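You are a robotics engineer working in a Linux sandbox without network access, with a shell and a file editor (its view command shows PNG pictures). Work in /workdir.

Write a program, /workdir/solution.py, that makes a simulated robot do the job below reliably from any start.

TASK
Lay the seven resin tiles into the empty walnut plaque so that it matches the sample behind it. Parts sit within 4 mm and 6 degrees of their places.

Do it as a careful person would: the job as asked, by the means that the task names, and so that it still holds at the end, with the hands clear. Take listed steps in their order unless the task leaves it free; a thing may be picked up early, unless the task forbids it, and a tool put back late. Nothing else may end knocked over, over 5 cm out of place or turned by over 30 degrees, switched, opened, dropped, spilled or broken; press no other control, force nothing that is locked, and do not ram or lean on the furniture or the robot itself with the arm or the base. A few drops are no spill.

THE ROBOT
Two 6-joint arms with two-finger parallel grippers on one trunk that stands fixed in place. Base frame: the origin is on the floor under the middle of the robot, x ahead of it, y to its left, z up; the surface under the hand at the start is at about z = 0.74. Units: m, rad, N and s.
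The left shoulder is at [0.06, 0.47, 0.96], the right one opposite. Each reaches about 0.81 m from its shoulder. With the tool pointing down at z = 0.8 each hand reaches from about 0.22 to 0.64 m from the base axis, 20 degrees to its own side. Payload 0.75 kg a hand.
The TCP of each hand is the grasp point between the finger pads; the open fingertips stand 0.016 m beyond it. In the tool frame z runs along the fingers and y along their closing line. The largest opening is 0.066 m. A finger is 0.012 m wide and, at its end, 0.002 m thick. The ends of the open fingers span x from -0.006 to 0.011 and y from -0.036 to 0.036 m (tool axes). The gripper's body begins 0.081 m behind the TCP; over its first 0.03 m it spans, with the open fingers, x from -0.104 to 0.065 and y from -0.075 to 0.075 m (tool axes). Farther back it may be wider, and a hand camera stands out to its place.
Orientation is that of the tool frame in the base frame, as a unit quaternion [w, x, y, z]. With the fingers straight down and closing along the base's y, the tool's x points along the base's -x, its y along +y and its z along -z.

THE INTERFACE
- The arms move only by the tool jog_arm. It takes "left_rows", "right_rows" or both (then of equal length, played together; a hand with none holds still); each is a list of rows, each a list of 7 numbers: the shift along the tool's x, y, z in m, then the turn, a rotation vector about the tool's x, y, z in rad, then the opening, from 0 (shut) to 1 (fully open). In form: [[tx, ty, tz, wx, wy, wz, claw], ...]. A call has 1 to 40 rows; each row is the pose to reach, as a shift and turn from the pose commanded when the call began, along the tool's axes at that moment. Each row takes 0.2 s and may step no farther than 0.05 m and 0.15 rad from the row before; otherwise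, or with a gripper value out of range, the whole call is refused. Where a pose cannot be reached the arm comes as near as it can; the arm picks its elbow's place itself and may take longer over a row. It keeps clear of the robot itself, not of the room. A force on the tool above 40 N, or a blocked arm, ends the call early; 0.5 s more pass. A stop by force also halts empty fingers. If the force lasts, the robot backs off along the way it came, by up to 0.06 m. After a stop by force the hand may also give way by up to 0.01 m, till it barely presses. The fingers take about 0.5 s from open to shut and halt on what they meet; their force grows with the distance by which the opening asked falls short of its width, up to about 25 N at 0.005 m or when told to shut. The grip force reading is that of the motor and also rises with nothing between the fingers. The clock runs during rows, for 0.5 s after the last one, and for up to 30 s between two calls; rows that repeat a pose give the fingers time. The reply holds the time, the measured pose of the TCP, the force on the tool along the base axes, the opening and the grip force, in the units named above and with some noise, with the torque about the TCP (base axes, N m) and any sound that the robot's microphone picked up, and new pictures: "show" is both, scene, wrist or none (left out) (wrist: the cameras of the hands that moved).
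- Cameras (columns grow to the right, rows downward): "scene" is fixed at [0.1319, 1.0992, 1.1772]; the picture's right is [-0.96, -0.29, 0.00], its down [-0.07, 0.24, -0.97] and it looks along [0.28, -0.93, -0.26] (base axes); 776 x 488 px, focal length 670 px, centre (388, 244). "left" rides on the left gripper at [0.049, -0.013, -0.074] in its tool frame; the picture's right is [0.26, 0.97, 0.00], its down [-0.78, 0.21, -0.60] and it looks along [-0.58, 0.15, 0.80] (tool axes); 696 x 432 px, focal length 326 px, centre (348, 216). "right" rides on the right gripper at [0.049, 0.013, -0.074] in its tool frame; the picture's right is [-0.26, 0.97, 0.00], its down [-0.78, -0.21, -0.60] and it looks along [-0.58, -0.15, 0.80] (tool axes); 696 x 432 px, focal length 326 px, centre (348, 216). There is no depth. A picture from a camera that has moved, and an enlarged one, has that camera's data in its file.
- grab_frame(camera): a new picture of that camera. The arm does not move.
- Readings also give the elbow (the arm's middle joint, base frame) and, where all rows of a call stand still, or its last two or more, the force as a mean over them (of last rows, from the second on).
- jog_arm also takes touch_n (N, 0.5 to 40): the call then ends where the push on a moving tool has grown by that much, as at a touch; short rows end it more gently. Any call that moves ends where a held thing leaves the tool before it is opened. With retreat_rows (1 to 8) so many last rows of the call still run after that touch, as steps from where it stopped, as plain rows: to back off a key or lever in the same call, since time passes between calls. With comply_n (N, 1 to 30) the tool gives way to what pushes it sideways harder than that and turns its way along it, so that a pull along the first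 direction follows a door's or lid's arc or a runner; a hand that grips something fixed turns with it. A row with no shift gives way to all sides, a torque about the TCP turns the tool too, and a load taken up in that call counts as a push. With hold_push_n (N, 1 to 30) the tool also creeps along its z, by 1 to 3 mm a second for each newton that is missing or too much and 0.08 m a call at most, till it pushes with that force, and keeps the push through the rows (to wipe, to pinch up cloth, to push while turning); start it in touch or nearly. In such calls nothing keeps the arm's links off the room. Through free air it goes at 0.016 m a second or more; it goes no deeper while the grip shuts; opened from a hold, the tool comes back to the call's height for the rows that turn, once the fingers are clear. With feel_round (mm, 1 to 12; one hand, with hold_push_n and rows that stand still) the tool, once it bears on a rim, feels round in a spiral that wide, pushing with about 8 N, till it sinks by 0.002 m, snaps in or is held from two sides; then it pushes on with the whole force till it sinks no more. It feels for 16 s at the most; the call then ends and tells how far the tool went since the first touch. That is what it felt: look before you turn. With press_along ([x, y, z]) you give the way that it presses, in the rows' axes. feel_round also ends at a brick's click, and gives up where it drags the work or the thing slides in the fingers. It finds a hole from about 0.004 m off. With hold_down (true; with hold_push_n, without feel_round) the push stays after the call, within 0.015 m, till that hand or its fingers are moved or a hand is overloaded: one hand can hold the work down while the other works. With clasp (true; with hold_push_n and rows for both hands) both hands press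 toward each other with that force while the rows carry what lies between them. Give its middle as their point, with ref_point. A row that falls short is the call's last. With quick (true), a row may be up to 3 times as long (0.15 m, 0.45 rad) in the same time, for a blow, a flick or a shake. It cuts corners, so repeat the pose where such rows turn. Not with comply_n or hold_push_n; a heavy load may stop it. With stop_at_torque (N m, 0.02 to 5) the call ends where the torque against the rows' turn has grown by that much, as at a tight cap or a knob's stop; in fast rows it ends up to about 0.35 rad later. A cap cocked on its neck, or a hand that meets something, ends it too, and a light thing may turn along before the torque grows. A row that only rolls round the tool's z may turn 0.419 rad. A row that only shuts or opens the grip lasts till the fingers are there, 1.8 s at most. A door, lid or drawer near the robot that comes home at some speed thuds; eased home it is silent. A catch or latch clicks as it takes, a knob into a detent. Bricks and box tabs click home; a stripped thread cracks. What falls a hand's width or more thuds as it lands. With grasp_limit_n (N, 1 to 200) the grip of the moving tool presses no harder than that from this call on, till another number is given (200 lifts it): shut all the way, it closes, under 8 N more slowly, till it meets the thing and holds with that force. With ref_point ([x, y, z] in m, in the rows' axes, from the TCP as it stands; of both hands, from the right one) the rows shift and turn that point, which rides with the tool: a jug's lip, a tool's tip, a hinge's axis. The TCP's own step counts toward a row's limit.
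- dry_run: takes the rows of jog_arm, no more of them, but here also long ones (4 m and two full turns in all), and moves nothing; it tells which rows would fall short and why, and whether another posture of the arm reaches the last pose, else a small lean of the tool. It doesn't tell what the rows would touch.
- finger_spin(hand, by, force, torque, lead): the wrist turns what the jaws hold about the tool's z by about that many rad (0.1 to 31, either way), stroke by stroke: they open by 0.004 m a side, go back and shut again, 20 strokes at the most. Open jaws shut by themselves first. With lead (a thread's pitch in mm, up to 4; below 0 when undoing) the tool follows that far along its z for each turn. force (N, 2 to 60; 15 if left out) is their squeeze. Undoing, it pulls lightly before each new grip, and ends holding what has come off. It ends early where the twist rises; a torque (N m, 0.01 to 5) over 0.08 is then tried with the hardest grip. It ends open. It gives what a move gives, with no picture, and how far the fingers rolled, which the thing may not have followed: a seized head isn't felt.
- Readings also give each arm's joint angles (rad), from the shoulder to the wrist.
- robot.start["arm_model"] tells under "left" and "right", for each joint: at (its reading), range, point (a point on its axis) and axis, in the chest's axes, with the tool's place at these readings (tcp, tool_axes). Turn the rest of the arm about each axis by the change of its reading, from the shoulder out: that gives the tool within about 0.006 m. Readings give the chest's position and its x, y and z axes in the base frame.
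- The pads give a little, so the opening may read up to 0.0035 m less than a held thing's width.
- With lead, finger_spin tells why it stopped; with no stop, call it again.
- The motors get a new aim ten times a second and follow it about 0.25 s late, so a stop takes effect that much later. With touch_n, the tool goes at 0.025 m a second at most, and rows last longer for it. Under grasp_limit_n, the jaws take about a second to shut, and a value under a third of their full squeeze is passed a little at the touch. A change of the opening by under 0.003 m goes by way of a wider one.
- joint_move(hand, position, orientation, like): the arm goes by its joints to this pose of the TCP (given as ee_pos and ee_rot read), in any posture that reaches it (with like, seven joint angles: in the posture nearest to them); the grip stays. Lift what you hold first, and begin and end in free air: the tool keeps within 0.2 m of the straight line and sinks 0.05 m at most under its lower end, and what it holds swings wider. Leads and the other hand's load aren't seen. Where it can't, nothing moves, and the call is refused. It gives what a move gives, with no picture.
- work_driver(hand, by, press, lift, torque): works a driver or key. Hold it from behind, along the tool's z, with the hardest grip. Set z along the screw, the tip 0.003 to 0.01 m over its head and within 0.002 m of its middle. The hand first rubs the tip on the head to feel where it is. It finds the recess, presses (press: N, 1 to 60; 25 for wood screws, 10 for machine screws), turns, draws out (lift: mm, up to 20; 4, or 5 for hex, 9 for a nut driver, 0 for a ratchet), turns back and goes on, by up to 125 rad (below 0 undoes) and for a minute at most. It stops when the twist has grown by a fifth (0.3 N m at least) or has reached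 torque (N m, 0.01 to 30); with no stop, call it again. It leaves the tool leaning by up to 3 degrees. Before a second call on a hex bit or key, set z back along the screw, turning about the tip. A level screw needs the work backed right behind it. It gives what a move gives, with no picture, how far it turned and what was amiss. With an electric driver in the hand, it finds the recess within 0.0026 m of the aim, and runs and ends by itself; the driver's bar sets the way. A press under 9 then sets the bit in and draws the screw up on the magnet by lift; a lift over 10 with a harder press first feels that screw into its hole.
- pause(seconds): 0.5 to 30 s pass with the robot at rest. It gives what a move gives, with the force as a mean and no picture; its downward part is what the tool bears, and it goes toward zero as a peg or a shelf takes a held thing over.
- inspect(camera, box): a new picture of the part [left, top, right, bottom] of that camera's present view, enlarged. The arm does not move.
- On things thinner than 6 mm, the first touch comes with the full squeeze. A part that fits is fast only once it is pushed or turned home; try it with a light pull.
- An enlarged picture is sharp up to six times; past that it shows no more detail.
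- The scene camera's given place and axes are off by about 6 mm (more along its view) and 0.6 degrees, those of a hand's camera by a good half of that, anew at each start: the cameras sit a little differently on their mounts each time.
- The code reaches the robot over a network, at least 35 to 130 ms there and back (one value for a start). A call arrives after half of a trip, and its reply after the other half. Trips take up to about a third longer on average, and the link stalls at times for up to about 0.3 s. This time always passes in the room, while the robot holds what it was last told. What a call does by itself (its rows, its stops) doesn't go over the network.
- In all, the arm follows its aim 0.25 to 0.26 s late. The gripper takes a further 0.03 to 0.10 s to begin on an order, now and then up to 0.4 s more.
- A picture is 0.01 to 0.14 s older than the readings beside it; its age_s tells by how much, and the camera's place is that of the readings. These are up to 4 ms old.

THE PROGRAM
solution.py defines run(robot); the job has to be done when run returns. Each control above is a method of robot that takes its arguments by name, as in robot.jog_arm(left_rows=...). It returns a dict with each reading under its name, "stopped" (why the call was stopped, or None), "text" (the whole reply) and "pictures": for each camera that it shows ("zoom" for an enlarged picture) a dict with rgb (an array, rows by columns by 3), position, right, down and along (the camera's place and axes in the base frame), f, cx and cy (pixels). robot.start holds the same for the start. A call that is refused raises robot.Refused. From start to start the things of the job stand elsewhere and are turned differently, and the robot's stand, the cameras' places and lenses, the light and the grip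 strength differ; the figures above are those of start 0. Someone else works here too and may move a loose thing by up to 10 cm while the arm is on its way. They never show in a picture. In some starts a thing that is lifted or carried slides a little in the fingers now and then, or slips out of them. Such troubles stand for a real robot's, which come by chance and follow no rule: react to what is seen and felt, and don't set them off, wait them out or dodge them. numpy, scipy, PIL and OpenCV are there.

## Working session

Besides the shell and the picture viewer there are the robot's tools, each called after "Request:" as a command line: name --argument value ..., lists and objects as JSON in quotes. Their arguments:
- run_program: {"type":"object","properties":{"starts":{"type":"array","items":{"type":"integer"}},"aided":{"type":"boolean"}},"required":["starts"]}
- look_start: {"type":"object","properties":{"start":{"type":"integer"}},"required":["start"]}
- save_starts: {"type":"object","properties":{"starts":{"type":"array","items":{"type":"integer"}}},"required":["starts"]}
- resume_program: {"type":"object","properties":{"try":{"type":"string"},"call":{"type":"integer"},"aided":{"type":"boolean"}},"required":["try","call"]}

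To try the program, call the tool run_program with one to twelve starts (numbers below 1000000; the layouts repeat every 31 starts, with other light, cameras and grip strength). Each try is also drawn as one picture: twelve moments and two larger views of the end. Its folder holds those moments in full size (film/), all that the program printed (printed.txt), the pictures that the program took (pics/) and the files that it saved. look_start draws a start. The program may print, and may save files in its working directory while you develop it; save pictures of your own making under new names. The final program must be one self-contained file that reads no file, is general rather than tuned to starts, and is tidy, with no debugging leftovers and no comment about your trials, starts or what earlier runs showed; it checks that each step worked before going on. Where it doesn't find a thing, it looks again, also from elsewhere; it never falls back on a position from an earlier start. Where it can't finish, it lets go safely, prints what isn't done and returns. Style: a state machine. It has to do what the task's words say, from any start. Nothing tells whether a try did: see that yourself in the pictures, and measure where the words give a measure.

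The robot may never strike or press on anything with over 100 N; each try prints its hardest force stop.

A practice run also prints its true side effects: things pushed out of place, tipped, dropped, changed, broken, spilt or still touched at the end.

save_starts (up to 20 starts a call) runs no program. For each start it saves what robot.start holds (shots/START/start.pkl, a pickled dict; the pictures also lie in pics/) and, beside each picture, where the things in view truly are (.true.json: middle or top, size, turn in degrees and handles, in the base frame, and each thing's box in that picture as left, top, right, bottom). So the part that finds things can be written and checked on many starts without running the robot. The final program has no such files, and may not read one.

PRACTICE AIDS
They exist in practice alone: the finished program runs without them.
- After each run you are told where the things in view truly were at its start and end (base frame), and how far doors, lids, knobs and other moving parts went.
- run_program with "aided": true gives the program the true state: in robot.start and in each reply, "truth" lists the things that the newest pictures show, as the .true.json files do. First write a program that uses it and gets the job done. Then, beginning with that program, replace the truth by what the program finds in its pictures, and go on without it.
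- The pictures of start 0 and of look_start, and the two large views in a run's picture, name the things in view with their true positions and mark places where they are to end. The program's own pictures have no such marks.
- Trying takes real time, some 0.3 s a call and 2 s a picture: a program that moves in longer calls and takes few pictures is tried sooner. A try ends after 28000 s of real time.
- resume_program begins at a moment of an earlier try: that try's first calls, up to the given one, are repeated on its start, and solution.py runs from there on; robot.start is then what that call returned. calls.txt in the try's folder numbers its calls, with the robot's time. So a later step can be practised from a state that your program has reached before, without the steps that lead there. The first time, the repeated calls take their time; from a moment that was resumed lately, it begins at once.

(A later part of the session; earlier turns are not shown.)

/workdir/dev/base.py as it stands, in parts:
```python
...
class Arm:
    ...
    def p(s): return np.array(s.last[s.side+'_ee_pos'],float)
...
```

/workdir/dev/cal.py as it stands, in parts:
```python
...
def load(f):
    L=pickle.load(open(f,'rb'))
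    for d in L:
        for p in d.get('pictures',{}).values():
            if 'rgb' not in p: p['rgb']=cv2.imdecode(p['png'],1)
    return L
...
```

Request:
run_program --starts '[1,5,8,11]' --aided true

```text
start 1: the program ran to its end; ended at 279 s after 150 calls; force stops 0; side effects: none; picture: runs/008_start1/film.png
truly, at the start (base frame, m): green inlay tile middle [0.458, 0.239, 0.758], turned -60.0 degrees; pink inlay tile middle [0.501, 0.337, 0.758], turned -165.0 degrees; orange inlay tile middle [0.57, 0.243, 0.758], turned -25.0 degrees; white inlay tile middle [0.598, 0.333, 0.758], turned -50.0 degrees; teal inlay tile middle [0.468, -0.155, 0.758], turned -170.0 degrees; purple inlay tile middle [0.507, -0.285, 0.758], turned -139.0 degrees; blue inlay tile middle [0.587, -0.168, 0.758], turned -55.0 degrees; empty walnut plaque middle [0.532, 0.04, 0.758], turned -90.0 degrees
truly, at the end (base frame, m): green inlay tile middle [0.458, 0.239, 0.758], turned -60.0 degrees; pink inlay tile middle [0.501, 0.337, 0.758], turned -165.0 degrees; orange inlay tile middle [0.57, 0.243, 0.758], turned -25.0 degrees; white inlay tile middle [0.598, 0.333, 0.758], turned -50.0 degrees; teal inlay tile middle [0.468, -0.155, 0.758], turned -170.0 degrees; purple inlay tile middle [0.507, -0.285, 0.758], turned -139.0 degrees; blue inlay tile middle [0.587, -0.168, 0.758], turned -55.0 degrees; empty walnut plaque middle [0.532, 0.04, 0.758], turned -90.0 degrees
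 3.  10.  -6.] None
step right t 252.7 cmd [ 0.477  -0.0072  0.9524] err mm [  0.2  -2.4 -16.2] deg [-1.38  1.27 -0.58] F [-0.3, -1.2, -6.7] dq [-3. 25. -3.  0.  9.  6.] None
plaque right t 254.3 cmd [0.4995 0.0278 0.8728] err mm [ 2.8 -2.1  1.4] deg [-0.26  0.07  0.05] F [-10.6, -17.1, 0.5] dq [ -6.   2.  -7.   7.   6. -17.] None
step right t 255.4 cmd [0.5045 0.0359 0.8769] err mm [ 3.5 -2.5  1.5] deg [-0.05  0.1  -0.23] F [-12.3, -17.8, 0.0] dq [-7.  1. -7.  5.  3. -8.] None
plaque right t 257.0 cmd [0.4939 0.0077 0.9181] err mm [ -0.9   0.9 -10.1] deg [-0.63  0.5  -0.11] F [13.8, 17.6, -1.0] dq [ 3. 19. -5. -3. -1.  7.] None
step right t 258.1 cmd [0.4849 0.0013 0.9373] err mm [  1.2   0.1 -10. ] deg [-0.51  0.68 -0.32] F [14.3, 17.6, 0.0] dq [-2. 21. -9.  2.  3.  3.] None
plaque right t 259.9 cmd [0.5001 0.0171 0.923 ] err mm [-0.7 -3.3  0.7] deg [-0.15  0.39 -0.01] F [-13.5, -19.7, -1.9] dq [ -2. -15.  23.   4.  -4.  -3.] None
step right t 261.0 cmd [0.4957 0.0176 0.9483] err mm [ 3.4 -3.7  1.4] deg [-0.2   0.27 -0.62] F [-7.2, -12.0, -1.9] dq [ -7.   5. -15.   3.  13.  -3.] None
plaque right t 262.6 cmd [0.5061 0.0321 0.8758] err mm [-1.5  1.3  3.6] deg [ 0.08 -0.15 -0.44] F [-3.8, -3.9, 3.4] dq [ 5. -2. -7. -6.  8. 10.] None
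step right t 263.6 cmd [0.5057 0.0338 0.8887] err mm [-1.3 -0.5 -1.2] deg [-0.38  0.09 -0.3 ] F [-15.2, -19.3, -0.3] dq [ 2.  3. -1. -4.  6.  5.] None
plaque right t 265.1 cmd [0.4785 0.0124 0.843 ] err mm [  1.4  -2.  -15.8] deg [-1.08  0.95  0.2 ] F [14.5, 18.4, -2.8] dq [ -5.  33. -19.   6.   6. -12.] None
step right t 266.1 cmd [0.4785 0.01   0.8518] err mm [  1.1  -0.7 -15.2] deg [-0.8   0.74  0.15] F [13.6, 18.0, -4.4] dq [ -3.  33. -17.   3.   1.  -4.] None
plaque right t 267.7 cmd [0.4794 0.0082 0.9515] err mm [  1.    5.7 -10.3] deg [-0.75  0.74 -0.25] F [12.2, 17.9, 1.0] dq [  5.  40. -46.  -0.  23.   5.] None
step right t 268.8 cmd [0.4714 0.0027 0.9543] err mm [  3.3   4.2 -10. ] deg [-0.87  0.78  0.11] F [12.0, 15.0, -0.3] dq [ -1.  42. -47.   5.  23.  -9.] None
plaque right t 270.8 cmd [0.4939 0.0567 0.8272] err mm [ 1.9 -0.3 -0.4] deg [-0.36  0.33  0.01] F [-12.6, -19.8, 2.4] dq [ -4.  12. -27.  12.  16. -19.] None
step right t 271.9 cmd [0.4895 0.0504 0.8432] err mm [  1.4  -1.7 -14.3] deg [-1.13  0.84 -0.11] F [14.8, 21.6, -4.3] dq [ -5.  37. -32.  10.  13. -17.] None
 right t 278.8 cmd [ 0.3  -0.35  0.97] err mm [ 1.5  1.6 -1.8] deg [ 0.87 -0.04  0.75] F [8.8, 4.3, 0.1] dq [ -1.   5.  -0.   8.  -9. -19.] None

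start 5: the program ran to its end; ended at 298 s after 155 calls; force stops 0; side effects: none; picture: runs/008_start5/film.png
truly, at the start (base frame, m): green inlay tile middle [0.458, 0.189, 0.758], turned -60.0 degrees; pink inlay tile middle [0.486, 0.289, 0.758], turned -165.0 degrees; orange inlay tile middle [0.572, 0.164, 0.758], turned 10.0 degrees; white inlay tile middle [0.598, 0.283, 0.758], turned -50.0 degrees; teal inlay tile middle [0.468, -0.205, 0.758], turned -170.0 degrees; purple inlay tile middle [0.503, -0.32, 0.758], turned -40.0 degrees; blue inlay tile middle [0.588, -0.194, 0.758], turned -51.0 degrees; empty walnut plaque middle [0.532, -0.01, 0.758], turned -90.0 degrees
truly, at the end (base frame, m): green inlay tile middle [0.458, 0.189, 0.758], turned -60.0 degrees; pink inlay tile middle [0.486, 0.289, 0.758], turned -165.0 degrees; orange inlay tile middle [0.572, 0.164, 0.758], turned 10.0 degrees; white inlay tile middle [0.598, 0.283, 0.758], turned -50.0 degrees; teal inlay tile middle [0.468, -0.205, 0.758], turned -170.0 degrees; purple inlay tile middle [0.503, -0.32, 0.758], turned -40.0 degrees; blue inlay tile middle [0.588, -0.194, 0.758], turned -51.0 degrees
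2. -6.  1.  4.  5.] None
step right t 253.5 cmd [ 0.4775 -0.0076  0.9303] err mm [  1.   -3.5 -16.1] deg [-1.12  1.11 -0.43] F [4.3, 4.8, -4.7] dq [-6. 23.  2.  2.  2.  3.] None
plaque right t 255.1 cmd [ 0.513  -0.0543  0.8684] err mm [-0.8  3.9  5.5] deg [ 0.14 -0.25  0.31] F [2.2, 1.8, 3.7] dq [  5.  -2. -13.   1.  10.  -5.] None
step right t 256.2 cmd [ 0.5156 -0.0525  0.871 ] err mm [-4.4  0.7 -0.5] deg [-0.23  0.31 -0.01] F [-12.0, -11.5, 0.3] dq [ 6. -5. 10. -1.  4.  5.] None
plaque right t 267.0 cmd [ 0.514  -0.0549  0.8336] err mm [-2.7  1.   0.8] deg [-0.1   0.42  0.42] F [-13.1, -10.0, 1.6] dq [ 2. -2. -0.  6.  9. -4.] None
step right t 268.1 cmd [ 0.5067 -0.053   0.8341] err mm [ 2.  -2.  -5.6] deg [-0.23  0.7  -0.02] F [11.0, 7.6, -1.2] dq [ -6.  18. -14.   5.  11.  -6.] None
plaque right t 279.3 cmd [ 0.5008 -0.0316  0.9561] err mm [ -0.3  -3.4 -17.2] deg [-1.03  1.53 -0.57] F [2.9, 3.8, -5.4] dq [-5. 20. 12.  6. -1.  4.] None
step right t 280.3 cmd [ 0.5029 -0.0329  0.982 ] err mm [ -2.9  -1.8 -18.1] deg [-1.02  1.63 -0.18] F [-1.7, -0.7, -6.4] dq [-1. 14. 27.  6. -7.  4.] None
plaque right t 282.0 cmd [ 0.4901 -0.0517  0.8855] err mm [ 1.9 -1.6  4.6] deg [ 0.56 -0.15  0.21] F [3.1, 2.6, 3.2] dq [ -8. -12.   7.   8.  -8. -11.] None
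step right t 283.1 cmd [ 0.4917 -0.0499  0.9029] err mm [ 1.3 -3.5 -0.2] deg [ 0.05  0.28 -0.35] F [-11.4, -14.0, -2.0] dq [-7. -4.  4.  5.  2. -0.] None
plaque right t 284.5 cmd [ 0.4493 -0.0578  0.9411] err mm [ 0.3  1.7 -8.8] deg [-0.62  0.71  0.2 ] F [10.7, 13.0, 0.5] dq [ -0.  20. -10.   6.   2.  -9.] None
step right t 285.7 cmd [ 0.4485 -0.0629  0.9484] err mm [-0.6  4.6 -8.9] deg [-0.23  0.55  0.18] F [8.0, 12.9, -2.0] dq [  5.  22. -11.   2.  -5.   3.] None
plaque right t 287.1 cmd [ 0.452  -0.0046  0.9619] err mm [-1.1 -1.3 -1.6] deg [-0.2   0.2   0.36] F [-8.1, -14.0, -1.8] dq [-1. -5. 13.  2. -5. -6.] None
step right t 288.2 cmd [ 0.4555 -0.001   0.9791] err mm [-1.5 -1.  -2. ] deg [ 0.01  0.15 -0.31] F [-10.7, -15.5, -4.1] dq [ 1. -4. 13. -1. -6.  9.] None
plaque right t 290.1 cmd [ 0.4949 -0.0824  0.9015] err mm [-2.5  1.7 -8.4] deg [-0.42  0.55  0.32] F [11.3, 11.9, -2.9] dq [ 5. 16. -0.  2. -2. -3.] None
step right t 291.1 cmd [ 0.49   -0.0829  0.9224] err mm [ -1.2  -4.3 -13.4] deg [-1.01  1.15 -0.69] F [-1.3, -1.2, -6.1] dq [-2. 18. 10. -2.  3. 10.] None
 right t 298.1 cmd [ 0.3  -0.35  0.97] err mm [ 0.7  3.1 -0.9] deg [ 0.65 -0.18  0.8 ] F [8.9, 3.2, 0.2] dq [  6.   3.  -1.   7.  -7. -12.] None

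start 8: the program ran to its end; ended at 365 s after 169 calls; force stops 0; side effects: none; picture: runs/008_start8/film.png
truly, at the start (base frame, m): green inlay tile middle [0.458, 0.089, 0.758], turned -60.0 degrees; pink inlay tile middle [0.486, 0.189, 0.758], turned -165.0 degrees; orange inlay tile middle [0.559, 0.084, 0.758], turned 137.0 degrees; white inlay tile middle [0.598, 0.183, 0.758], turned -50.0 degrees; teal inlay tile middle [0.468, -0.305, 0.758], turned -170.0 degrees; purple inlay tile middle [0.605, -0.513, 0.749], turned 22.0 degrees; blue inlay tile middle [0.587, -0.319, 0.758], turned -55.0 degrees; empty walnut plaque middle [0.532, -0.11, 0.758], turned -90.0 degrees; inlay work board middle [0.672, -0.11, 0.748], turned -90.0 degrees; finished sample middle [0.772, -0.11, 0.846], turned -90.0 degrees
truly, at the end (base frame, m): green inlay tile middle [0.458, 0.089, 0.758], turned -60.0 degrees; pink inlay tile middle [0.486, 0.189, 0.758], turned -165.0 degrees; orange inlay tile middle [0.559, 0.084, 0.758], turned 137.0 degrees; white inlay tile middle [0.598, 0.183, 0.758], turned -50.0 degrees; teal inlay tile middle [0.468, -0.305, 0.758], turned -170.0 degrees; purple inlay tile middle [0.605, -0.513, 0.749], turned 22.0 degrees; blue inlay tile middle [0.587, -0.319, 0.758], turned -55.0 degrees; empty walnut plaque middle [0.532, -0.11, 0.758], turned -90.0 degrees
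.] None
step right t 310.6 cmd [ 0.5478 -0.1646  0.9809] err mm [-0.8 -2.2 -0.5] deg [-0.64  0.19 -0.35] F [-16.4, -7.5, -4.1] dq [ 0. -3.  3. -9.  6.  7.] None
plaque right t 312.2 cmd [ 0.5333 -0.1203  0.9292] err mm [ 3.3 -2.8  4.1] deg [-0.29 -0.39 -0.53] F [2.8, 1.7, 4.4] dq [ -4.  -2. -13. -10.   7.   8.] None
step right t 313.3 cmd [ 0.5446 -0.1121  0.9504] err mm [ 0.8 -3.1 -0.2] deg [-0.52  0.12 -0.18] F [-17.5, -10.2, -3.8] dq [-2.  1. -3. -8.  7.  3.] None
plaque right t 324.2 cmd [ 0.5053 -0.14    0.9213] err mm [ 3.  -2.8 -9.5] deg [-0.86  0.51 -0.93] F [11.4, 8.4, -2.1] dq [ -4.  22.  -7. -15.   1.  20.] None
step right t 325.3 cmd [ 0.5035 -0.1422  0.9291] err mm [ 2.5 -2.3 -8.5] deg [-0.7   0.18 -0.78] F [10.4, 8.2, -2.2] dq [ -3.  17.  -0. -18.  -4.  19.] None
plaque right t 326.8 cmd [ 0.5142 -0.0837  0.9102] err mm [ 2.  -3.5  0.2] deg [-0.84  0.19  0.16] F [-12.1, -10.7, -1.5] dq [-5.  3. -8. -7. 15. -9.] None
step right t 327.8 cmd [ 0.5161 -0.0868  0.9258] err mm [ -2.3  -2.9 -12.6] deg [-1.62  0.99 -0.16] F [-2.5, -2.1, -4.7] dq [  2.  16.   7. -10.   8.   2.] None
blue right t 339.0 cmd [ 0.5827 -0.3538  0.839 ] err mm [-0.6  2.9 -8.5] deg [-0.24  0.86  0.52] F [12.5, 0.3, -4.3] dq [  6.  21. -11.  -4.   2.   2.] None
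step right t 340.0 cmd [ 0.5833 -0.361   0.8398] err mm [-1.1  3.5 -8. ] deg [-0.01  0.97  0.04] F [11.3, 0.1, -4.1] dq [ 7. 20. -7. -2.  0. 11.] None
plaque right t 342.7 cmd [ 0.5364 -0.1068  0.8312] err mm [2.1 1.2 0.3] deg [-0.43  0.21  0.29] F [-14.9, -8.0, 1.3] dq [  1.  15. -32. -11.  22.   9.] None
step right t 343.7 cmd [ 0.5349 -0.1009  0.844 ] err mm [ 3.3 -2.9 -5.6] deg [-0.86  0.72 -0.09] F [-8.4, -5.2, -0.6] dq [ -6.  25. -34. -11.  23.  11.] None
plaque right t 354.1 cmd [ 0.5301 -0.1173  0.906 ] err mm [  2.9  -4.1 -12.1] deg [-0.9   0.59 -0.64] F [14.7, 11.4, -0.9] dq [-6. 24. -5. -8.  0.  7.] None
step right t 355.1 cmd [ 0.5291 -0.1202  0.9351] err mm [  0.4  -4.2 -17.4] deg [-1.7   1.17 -0.52] F [1.9, 2.6, -5.6] dq [ -3.  28.   2. -13.   4.   7.] None
plaque right t 356.6 cmd [ 0.4777 -0.1205  0.9138] err mm [ 4.7 -1.2 -8.8] deg [-1.38  0.38  0.05] F [9.6, 8.8, -1.6] dq [ -4.  28. -19. -10.  12.  -5.] None
step right t 357.6 cmd [ 0.4839 -0.123   0.9184] err mm [ -1.4  -1.4 -13.6] deg [-1.57  0.82  0.02] F [0.9, 1.9, -6.2] dq [  4.  26.   1. -17.   6.   8.] None
 right t 364.8 cmd [ 0.3  -0.35  0.97] err mm [ 1.2  0.8 -1. ] deg [-0.1  -0.4   0.61] F [7.1, 2.4, 0.8] dq [ 6.  3. -1. -4. -7. -5.] None

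start 11: the program ran to its end; ended at 361 s after 171 calls; force stops 0; side effects: none; picture: runs/008_start11/film.png
truly, at the start (base frame, m): green inlay tile middle [0.458, 0.189, 0.758], turned -60.0 degrees; pink inlay tile middle [0.486, 0.289, 0.758], turned -165.0 degrees; orange inlay tile middle [0.558, 0.185, 0.758], turned 40.0 degrees; white inlay tile middle [0.598, 0.283, 0.758], turned -50.0 degrees; teal inlay tile middle [0.468, -0.205, 0.758], turned -170.0 degrees; purple inlay tile middle [0.484, -0.45, 0.749], turned 99.0 degrees; blue inlay tile middle [0.587, -0.218, 0.758], turned -55.0 degrees; empty walnut plaque middle [0.532, -0.01, 0.758], turned -90.0 degrees; inlay work board middle [0.672, -0.01, 0.748], turned -90.0 degrees
truly, at the end (base frame, m): green inlay tile middle [0.458, 0.189, 0.758], turned -60.0 degrees; pink inlay tile middle [0.486, 0.289, 0.758], turned -165.0 degrees; orange inlay tile middle [0.558, 0.185, 0.758], turned 40.0 degrees; white inlay tile middle [0.598, 0.283, 0.758], turned -50.0 degrees; teal inlay tile middle [0.468, -0.205, 0.758], turned -170.0 degrees; purple inlay tile middle [0.484, -0.45, 0.749], turned 99.0 degrees; blue inlay tile middle [0.587, -0.218, 0.758], turned -55.0 degrees
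] None
step right t 317.0 cmd [ 0.4846 -0.0885  0.9036] err mm [-0.   2.2 -9.9] deg [-0.77  0.36  0.45] F [9.3, 10.5, -2.7] dq [ 3. 23. -8. -2. -2. -4.] None
plaque right t 318.6 cmd [ 0.5204 -0.049   0.8524] err mm [-2.2  1.8  1.5] deg [-0.32  0.16 -0.14] F [-12.9, -11.6, 0.6] dq [  6.   6. -15.  -3.  16.   3.] None
step right t 319.6 cmd [ 0.5206 -0.0522  0.8766] err mm [ -3.3   0.2 -16.6] deg [-1.4   1.33 -0.05] F [1.1, 2.0, -5.0] dq [  5.  36. -17.  -2.  16.   3.] None
plaque right t 330.8 cmd [ 0.5271 -0.0254  0.8966] err mm [ -1.7   1.9 -14.2] deg [-1.03  0.69  0.49] F [17.8, 15.2, -1.5] dq [  5.  30. -16.  -3.   7.  -4.] None
step right t 331.8 cmd [ 0.526  -0.0224  0.9116] err mm [ -1.6  -2.1 -19.8] deg [-1.43  1.3   0.24] F [0.4, 0.1, -5.2] dq [ 0. 29.  4. -2. -1. -3.] None
plaque right t 343.3 cmd [ 0.517  -0.0657  0.9146] err mm [  2.3  -1.6 -10.9] deg [-0.62  1.03 -0.67] F [10.0, 9.8, -2.3] dq [ -5.  26. -15.  -2.  10.  11.] None
step right t 344.3 cmd [ 0.5157 -0.0643  0.9311] err mm [  1.4  -5.  -15.8] deg [-1.33  1.46 -0.84] F [-0.2, -1.0, -5.7] dq [-6. 25.  0. -3.  9.  7.] None
plaque right t 345.7 cmd [ 0.4793 -0.0197  0.9545] err mm [-1.6  1.   0.4] deg [-0.44  0.18  0.36] F [-11.3, -11.9, -2.5] dq [ 3.  1. -6. -2.  9. -5.] None
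step right t 346.7 cmd [ 0.4821 -0.0219  0.9772] err mm [-2.8  2.8 -5.6] deg [-0.6   0.66 -0.01] F [-7.1, -7.9, -3.3] dq [  7.  14. -11.  -1.  12.   5.] None
plaque right t 348.1 cmd [ 0.4655 -0.0517  0.922 ] err mm [  0.9  -1.2 -10.4] deg [-0.84  0.68 -0.13] F [10.6, 11.5, -0.9] dq [-2. 20. -4. -2.  2. -1.] None
step right t 349.0 cmd [ 0.4621 -0.0566  0.9386] err mm [ 1.4  0.2 -9.4] deg [-0.45  0.54 -0.51] F [8.7, 11.1, -3.1] dq [-1. 20. -5. -4. -1. 10.] None
plaque right t 350.8 cmd [ 0.5085 -0.0532  0.8303] err mm [-2.3  0.1  1.5] deg [-0.38  0.16  0.11] F [-9.0, -9.1, 2.5] dq [ 4. -4.  0. -1. 12. -2.] None
step right t 351.8 cmd [ 0.5058 -0.0537  0.853 ] err mm [ -2.6  -2.6 -14. ] deg [-1.23  1.08 -0.18] F [2.5, 3.6, -6.1] dq [ 1. 22.  0. -3.  3.  4.] None
plaque right t 353.4 cmd [ 0.4993 -0.0884  0.9213] err mm [ -5.1   0.1 -15.7] deg [-0.98  1.17  0.  ] F [1.2, 1.0, -5.4] dq [ 5. 17. 16. -2. -7.  8.] None
step right t 354.4 cmd [ 0.5    -0.0857  0.943 ] err mm [ -4.3  -1.4 -16.7] deg [-0.96  1.31 -0.24] F [-0.7, 0.9, -5.6] dq [  2.  15.  24.  -1. -12.   9.] None
 right t 361.4 cmd [ 0.3  -0.35  0.97] err mm [ 2.4  2.7 -2.1] deg [ 0.56 -0.04  0.93] F [8.2, 3.9, -1.3] dq [  4.  10.  -7.   3.  -7. -18.] None
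```

```bash
cd /workdir/dev; cat > io_.py <<'E'
import pickle,cv2,glob,numpy as np,os
class Pic(dict):
    def __missing__(s,k):
        if k=='rgb': return np.ascontiguousarray(cv2.imread(s['file'])[...,::-1])
        raise KeyError(k)
def rec(run):
    run=run if run.startswith('/') else '/workdir/runs/'+run
    L=pickle.load(open(run+'/rec.pkl','rb'))
    for i,d in enumerate(L):
        d['i']=i
        for c in list(d['pictures']): d['pictures'][c]=Pic(d['pictures'][c],file=f'{run}/pics/{i:03d}_{c}.png')
    return L
def mont(ims,out='/tmp/a.png',n=2):
    ims=list(ims)
    while len(ims)%n: ims.append(ims[0]*0)
    cv2.imwrite(out,np.vstack([np.hstack(ims[i:i+n]) for i in range(0,len(ims),n)])[...,::-1])
E
python3 - <<'E'
from io_ import *
ims=[]
for s in (1,5,8,11):
    L=rec(f'008_start{s}')
    print(sum(os.path.exists(p['file']) for d in L for p in d['pictures'].values()),sum(len(d['pictures']) for d in L))
    for sd,tag,k in (('left','park',0),('left','survey',2),('left','orange',0),('left','white',1),('left','plaque',-1),('right','survey',1),('right','blue',0),('right','plaque',-2)):
        d=[d for d in L if d.get('tag')==tag and d['side']==sd]
        ims.append(cv2.resize(d[k]['pictures'][sd]['rgb'],None,fx=.6,fy=.6,interpolation=cv2.INTER_AREA))
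mont(ims,n=4)
E
```

```text
30 76[ WARN:0@0.058] global loadsave.cpp:275 findDecoder imread_('/workdir/runs/008_start1/pics/042_left.png'): can't open/read file: check file path/integrity
Traceback (most recent call last):
  File "<stdin>", line 8, in <module>
  File "/workdir/dev/io_.py", line 4, in __missing__
    if k=='rgb': return np.ascontiguousarray(cv2.imread(s['file'])[...,::-1])
                                             ~~~~~~~~~~~~~~~~~~~~~^^^^^^^^^^
TypeError: 'NoneType' object is not subscriptable
```

View /tmp/a.png

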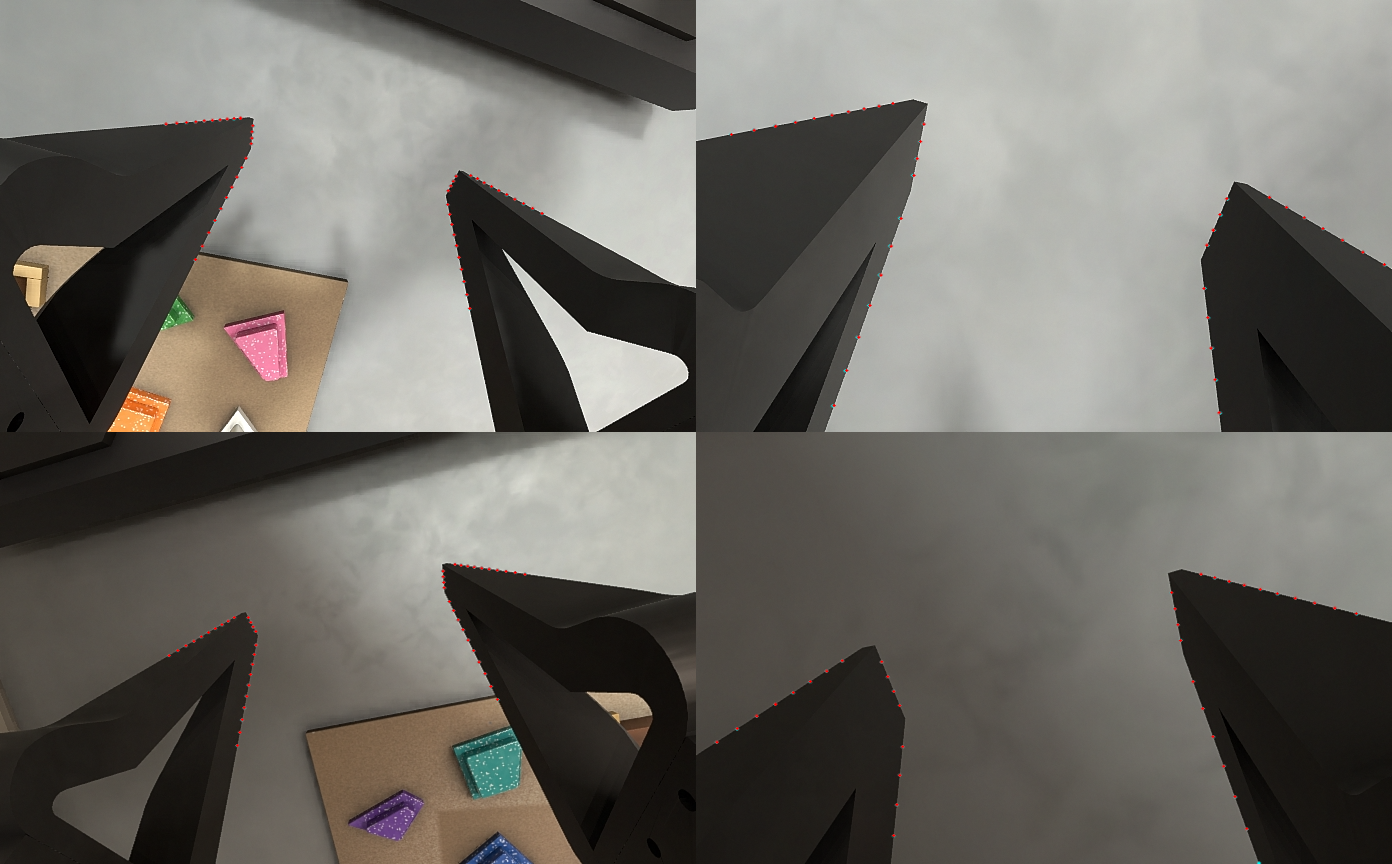

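```bash
cd /workdir/runs/008_start1; ls pics/*.png | wc -l; ls pics/*.png | sed 's/pics.//;s/.png//' | tr '\n' ' '; cat pics/010_left.json; df -h /workdir | tail -1
```

```text
76
000_left 000_right 000_scene 001_left 002_right 004_left 005_left 006_left 008_left 010_left 013_left 015_left 018_left 021_left 023_left 026_left 028_left 031_left 033_left 036_left 038_left 041_left 043_left 046_left 048_left 051_left 054_left 056_left 059_left 061_left 064_left 066_left 069_left 071_left 074_left 077_left 079_left 082_left 084_left 087_left 092_left 095_left 100_right 101_right 102_right 104_right 106_right 108_right 111_right 113_right 115_right 118_right 120_right 122_right 125_right 127_right 129_right 132_right 137_right 141_right 144_right 146_right 151_right 153_right 155_right 157_right 160_right 162_right 164_right 166_right 168_right 171_right 173_right 175_right 177_right 179_right {"position": [0.3785, 0.1124, 0.9963], "right": [0.5207, 0.852, -0.0552], "down": [0.5816, -0.3066, 0.7535], "along": [0.6251, -0.4244, -0.6551], "f": 326.2, "cx": 348.0, "cy": 216.0, "age_s": 0.022}/dev/vda        252G  1.9G   80G   3% /
```

```bash
cd /workdir/dev; python3 - <<'E'
s=open('io_.py').read()
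s=s.replace("    for i,d in enumerate(L):","    F={c:iter(sorted(glob.glob(f'{run}/pics/*_{c}.png'),key=lambda f:int(os.path.basename(f).split('_')[0]))) for c in ('left','right','scene','zoom')}\n    for i,d in enumerate(L):")
s=s.replace("file=f'{run}/pics/{i:03d}_{c}.png'","file=next(F[c],None)")
open('io_.py','w').write(s)
E
python3 - <<'E'
from io_ import *
ims=[]
for s in (1,5,8,11):
    L=rec(f'008_start{s}')
    for sd,tag,k in (('left','park',0),('left','survey',2),('left','orange',0),('left','white',1),('left','plaque',-1),('right','survey',1),('right','blue',0),('right','plaque',-2)):
        d=[d for d in L if d.get('tag')==tag and d['side']==sd]
        ims.append(cv2.resize(d[k]['pictures'][sd]['rgb'],None,fx=.6,fy=.6,interpolation=cv2.INTER_AREA))
mont(ims,n=4)
E
```

```text
(no output)
```

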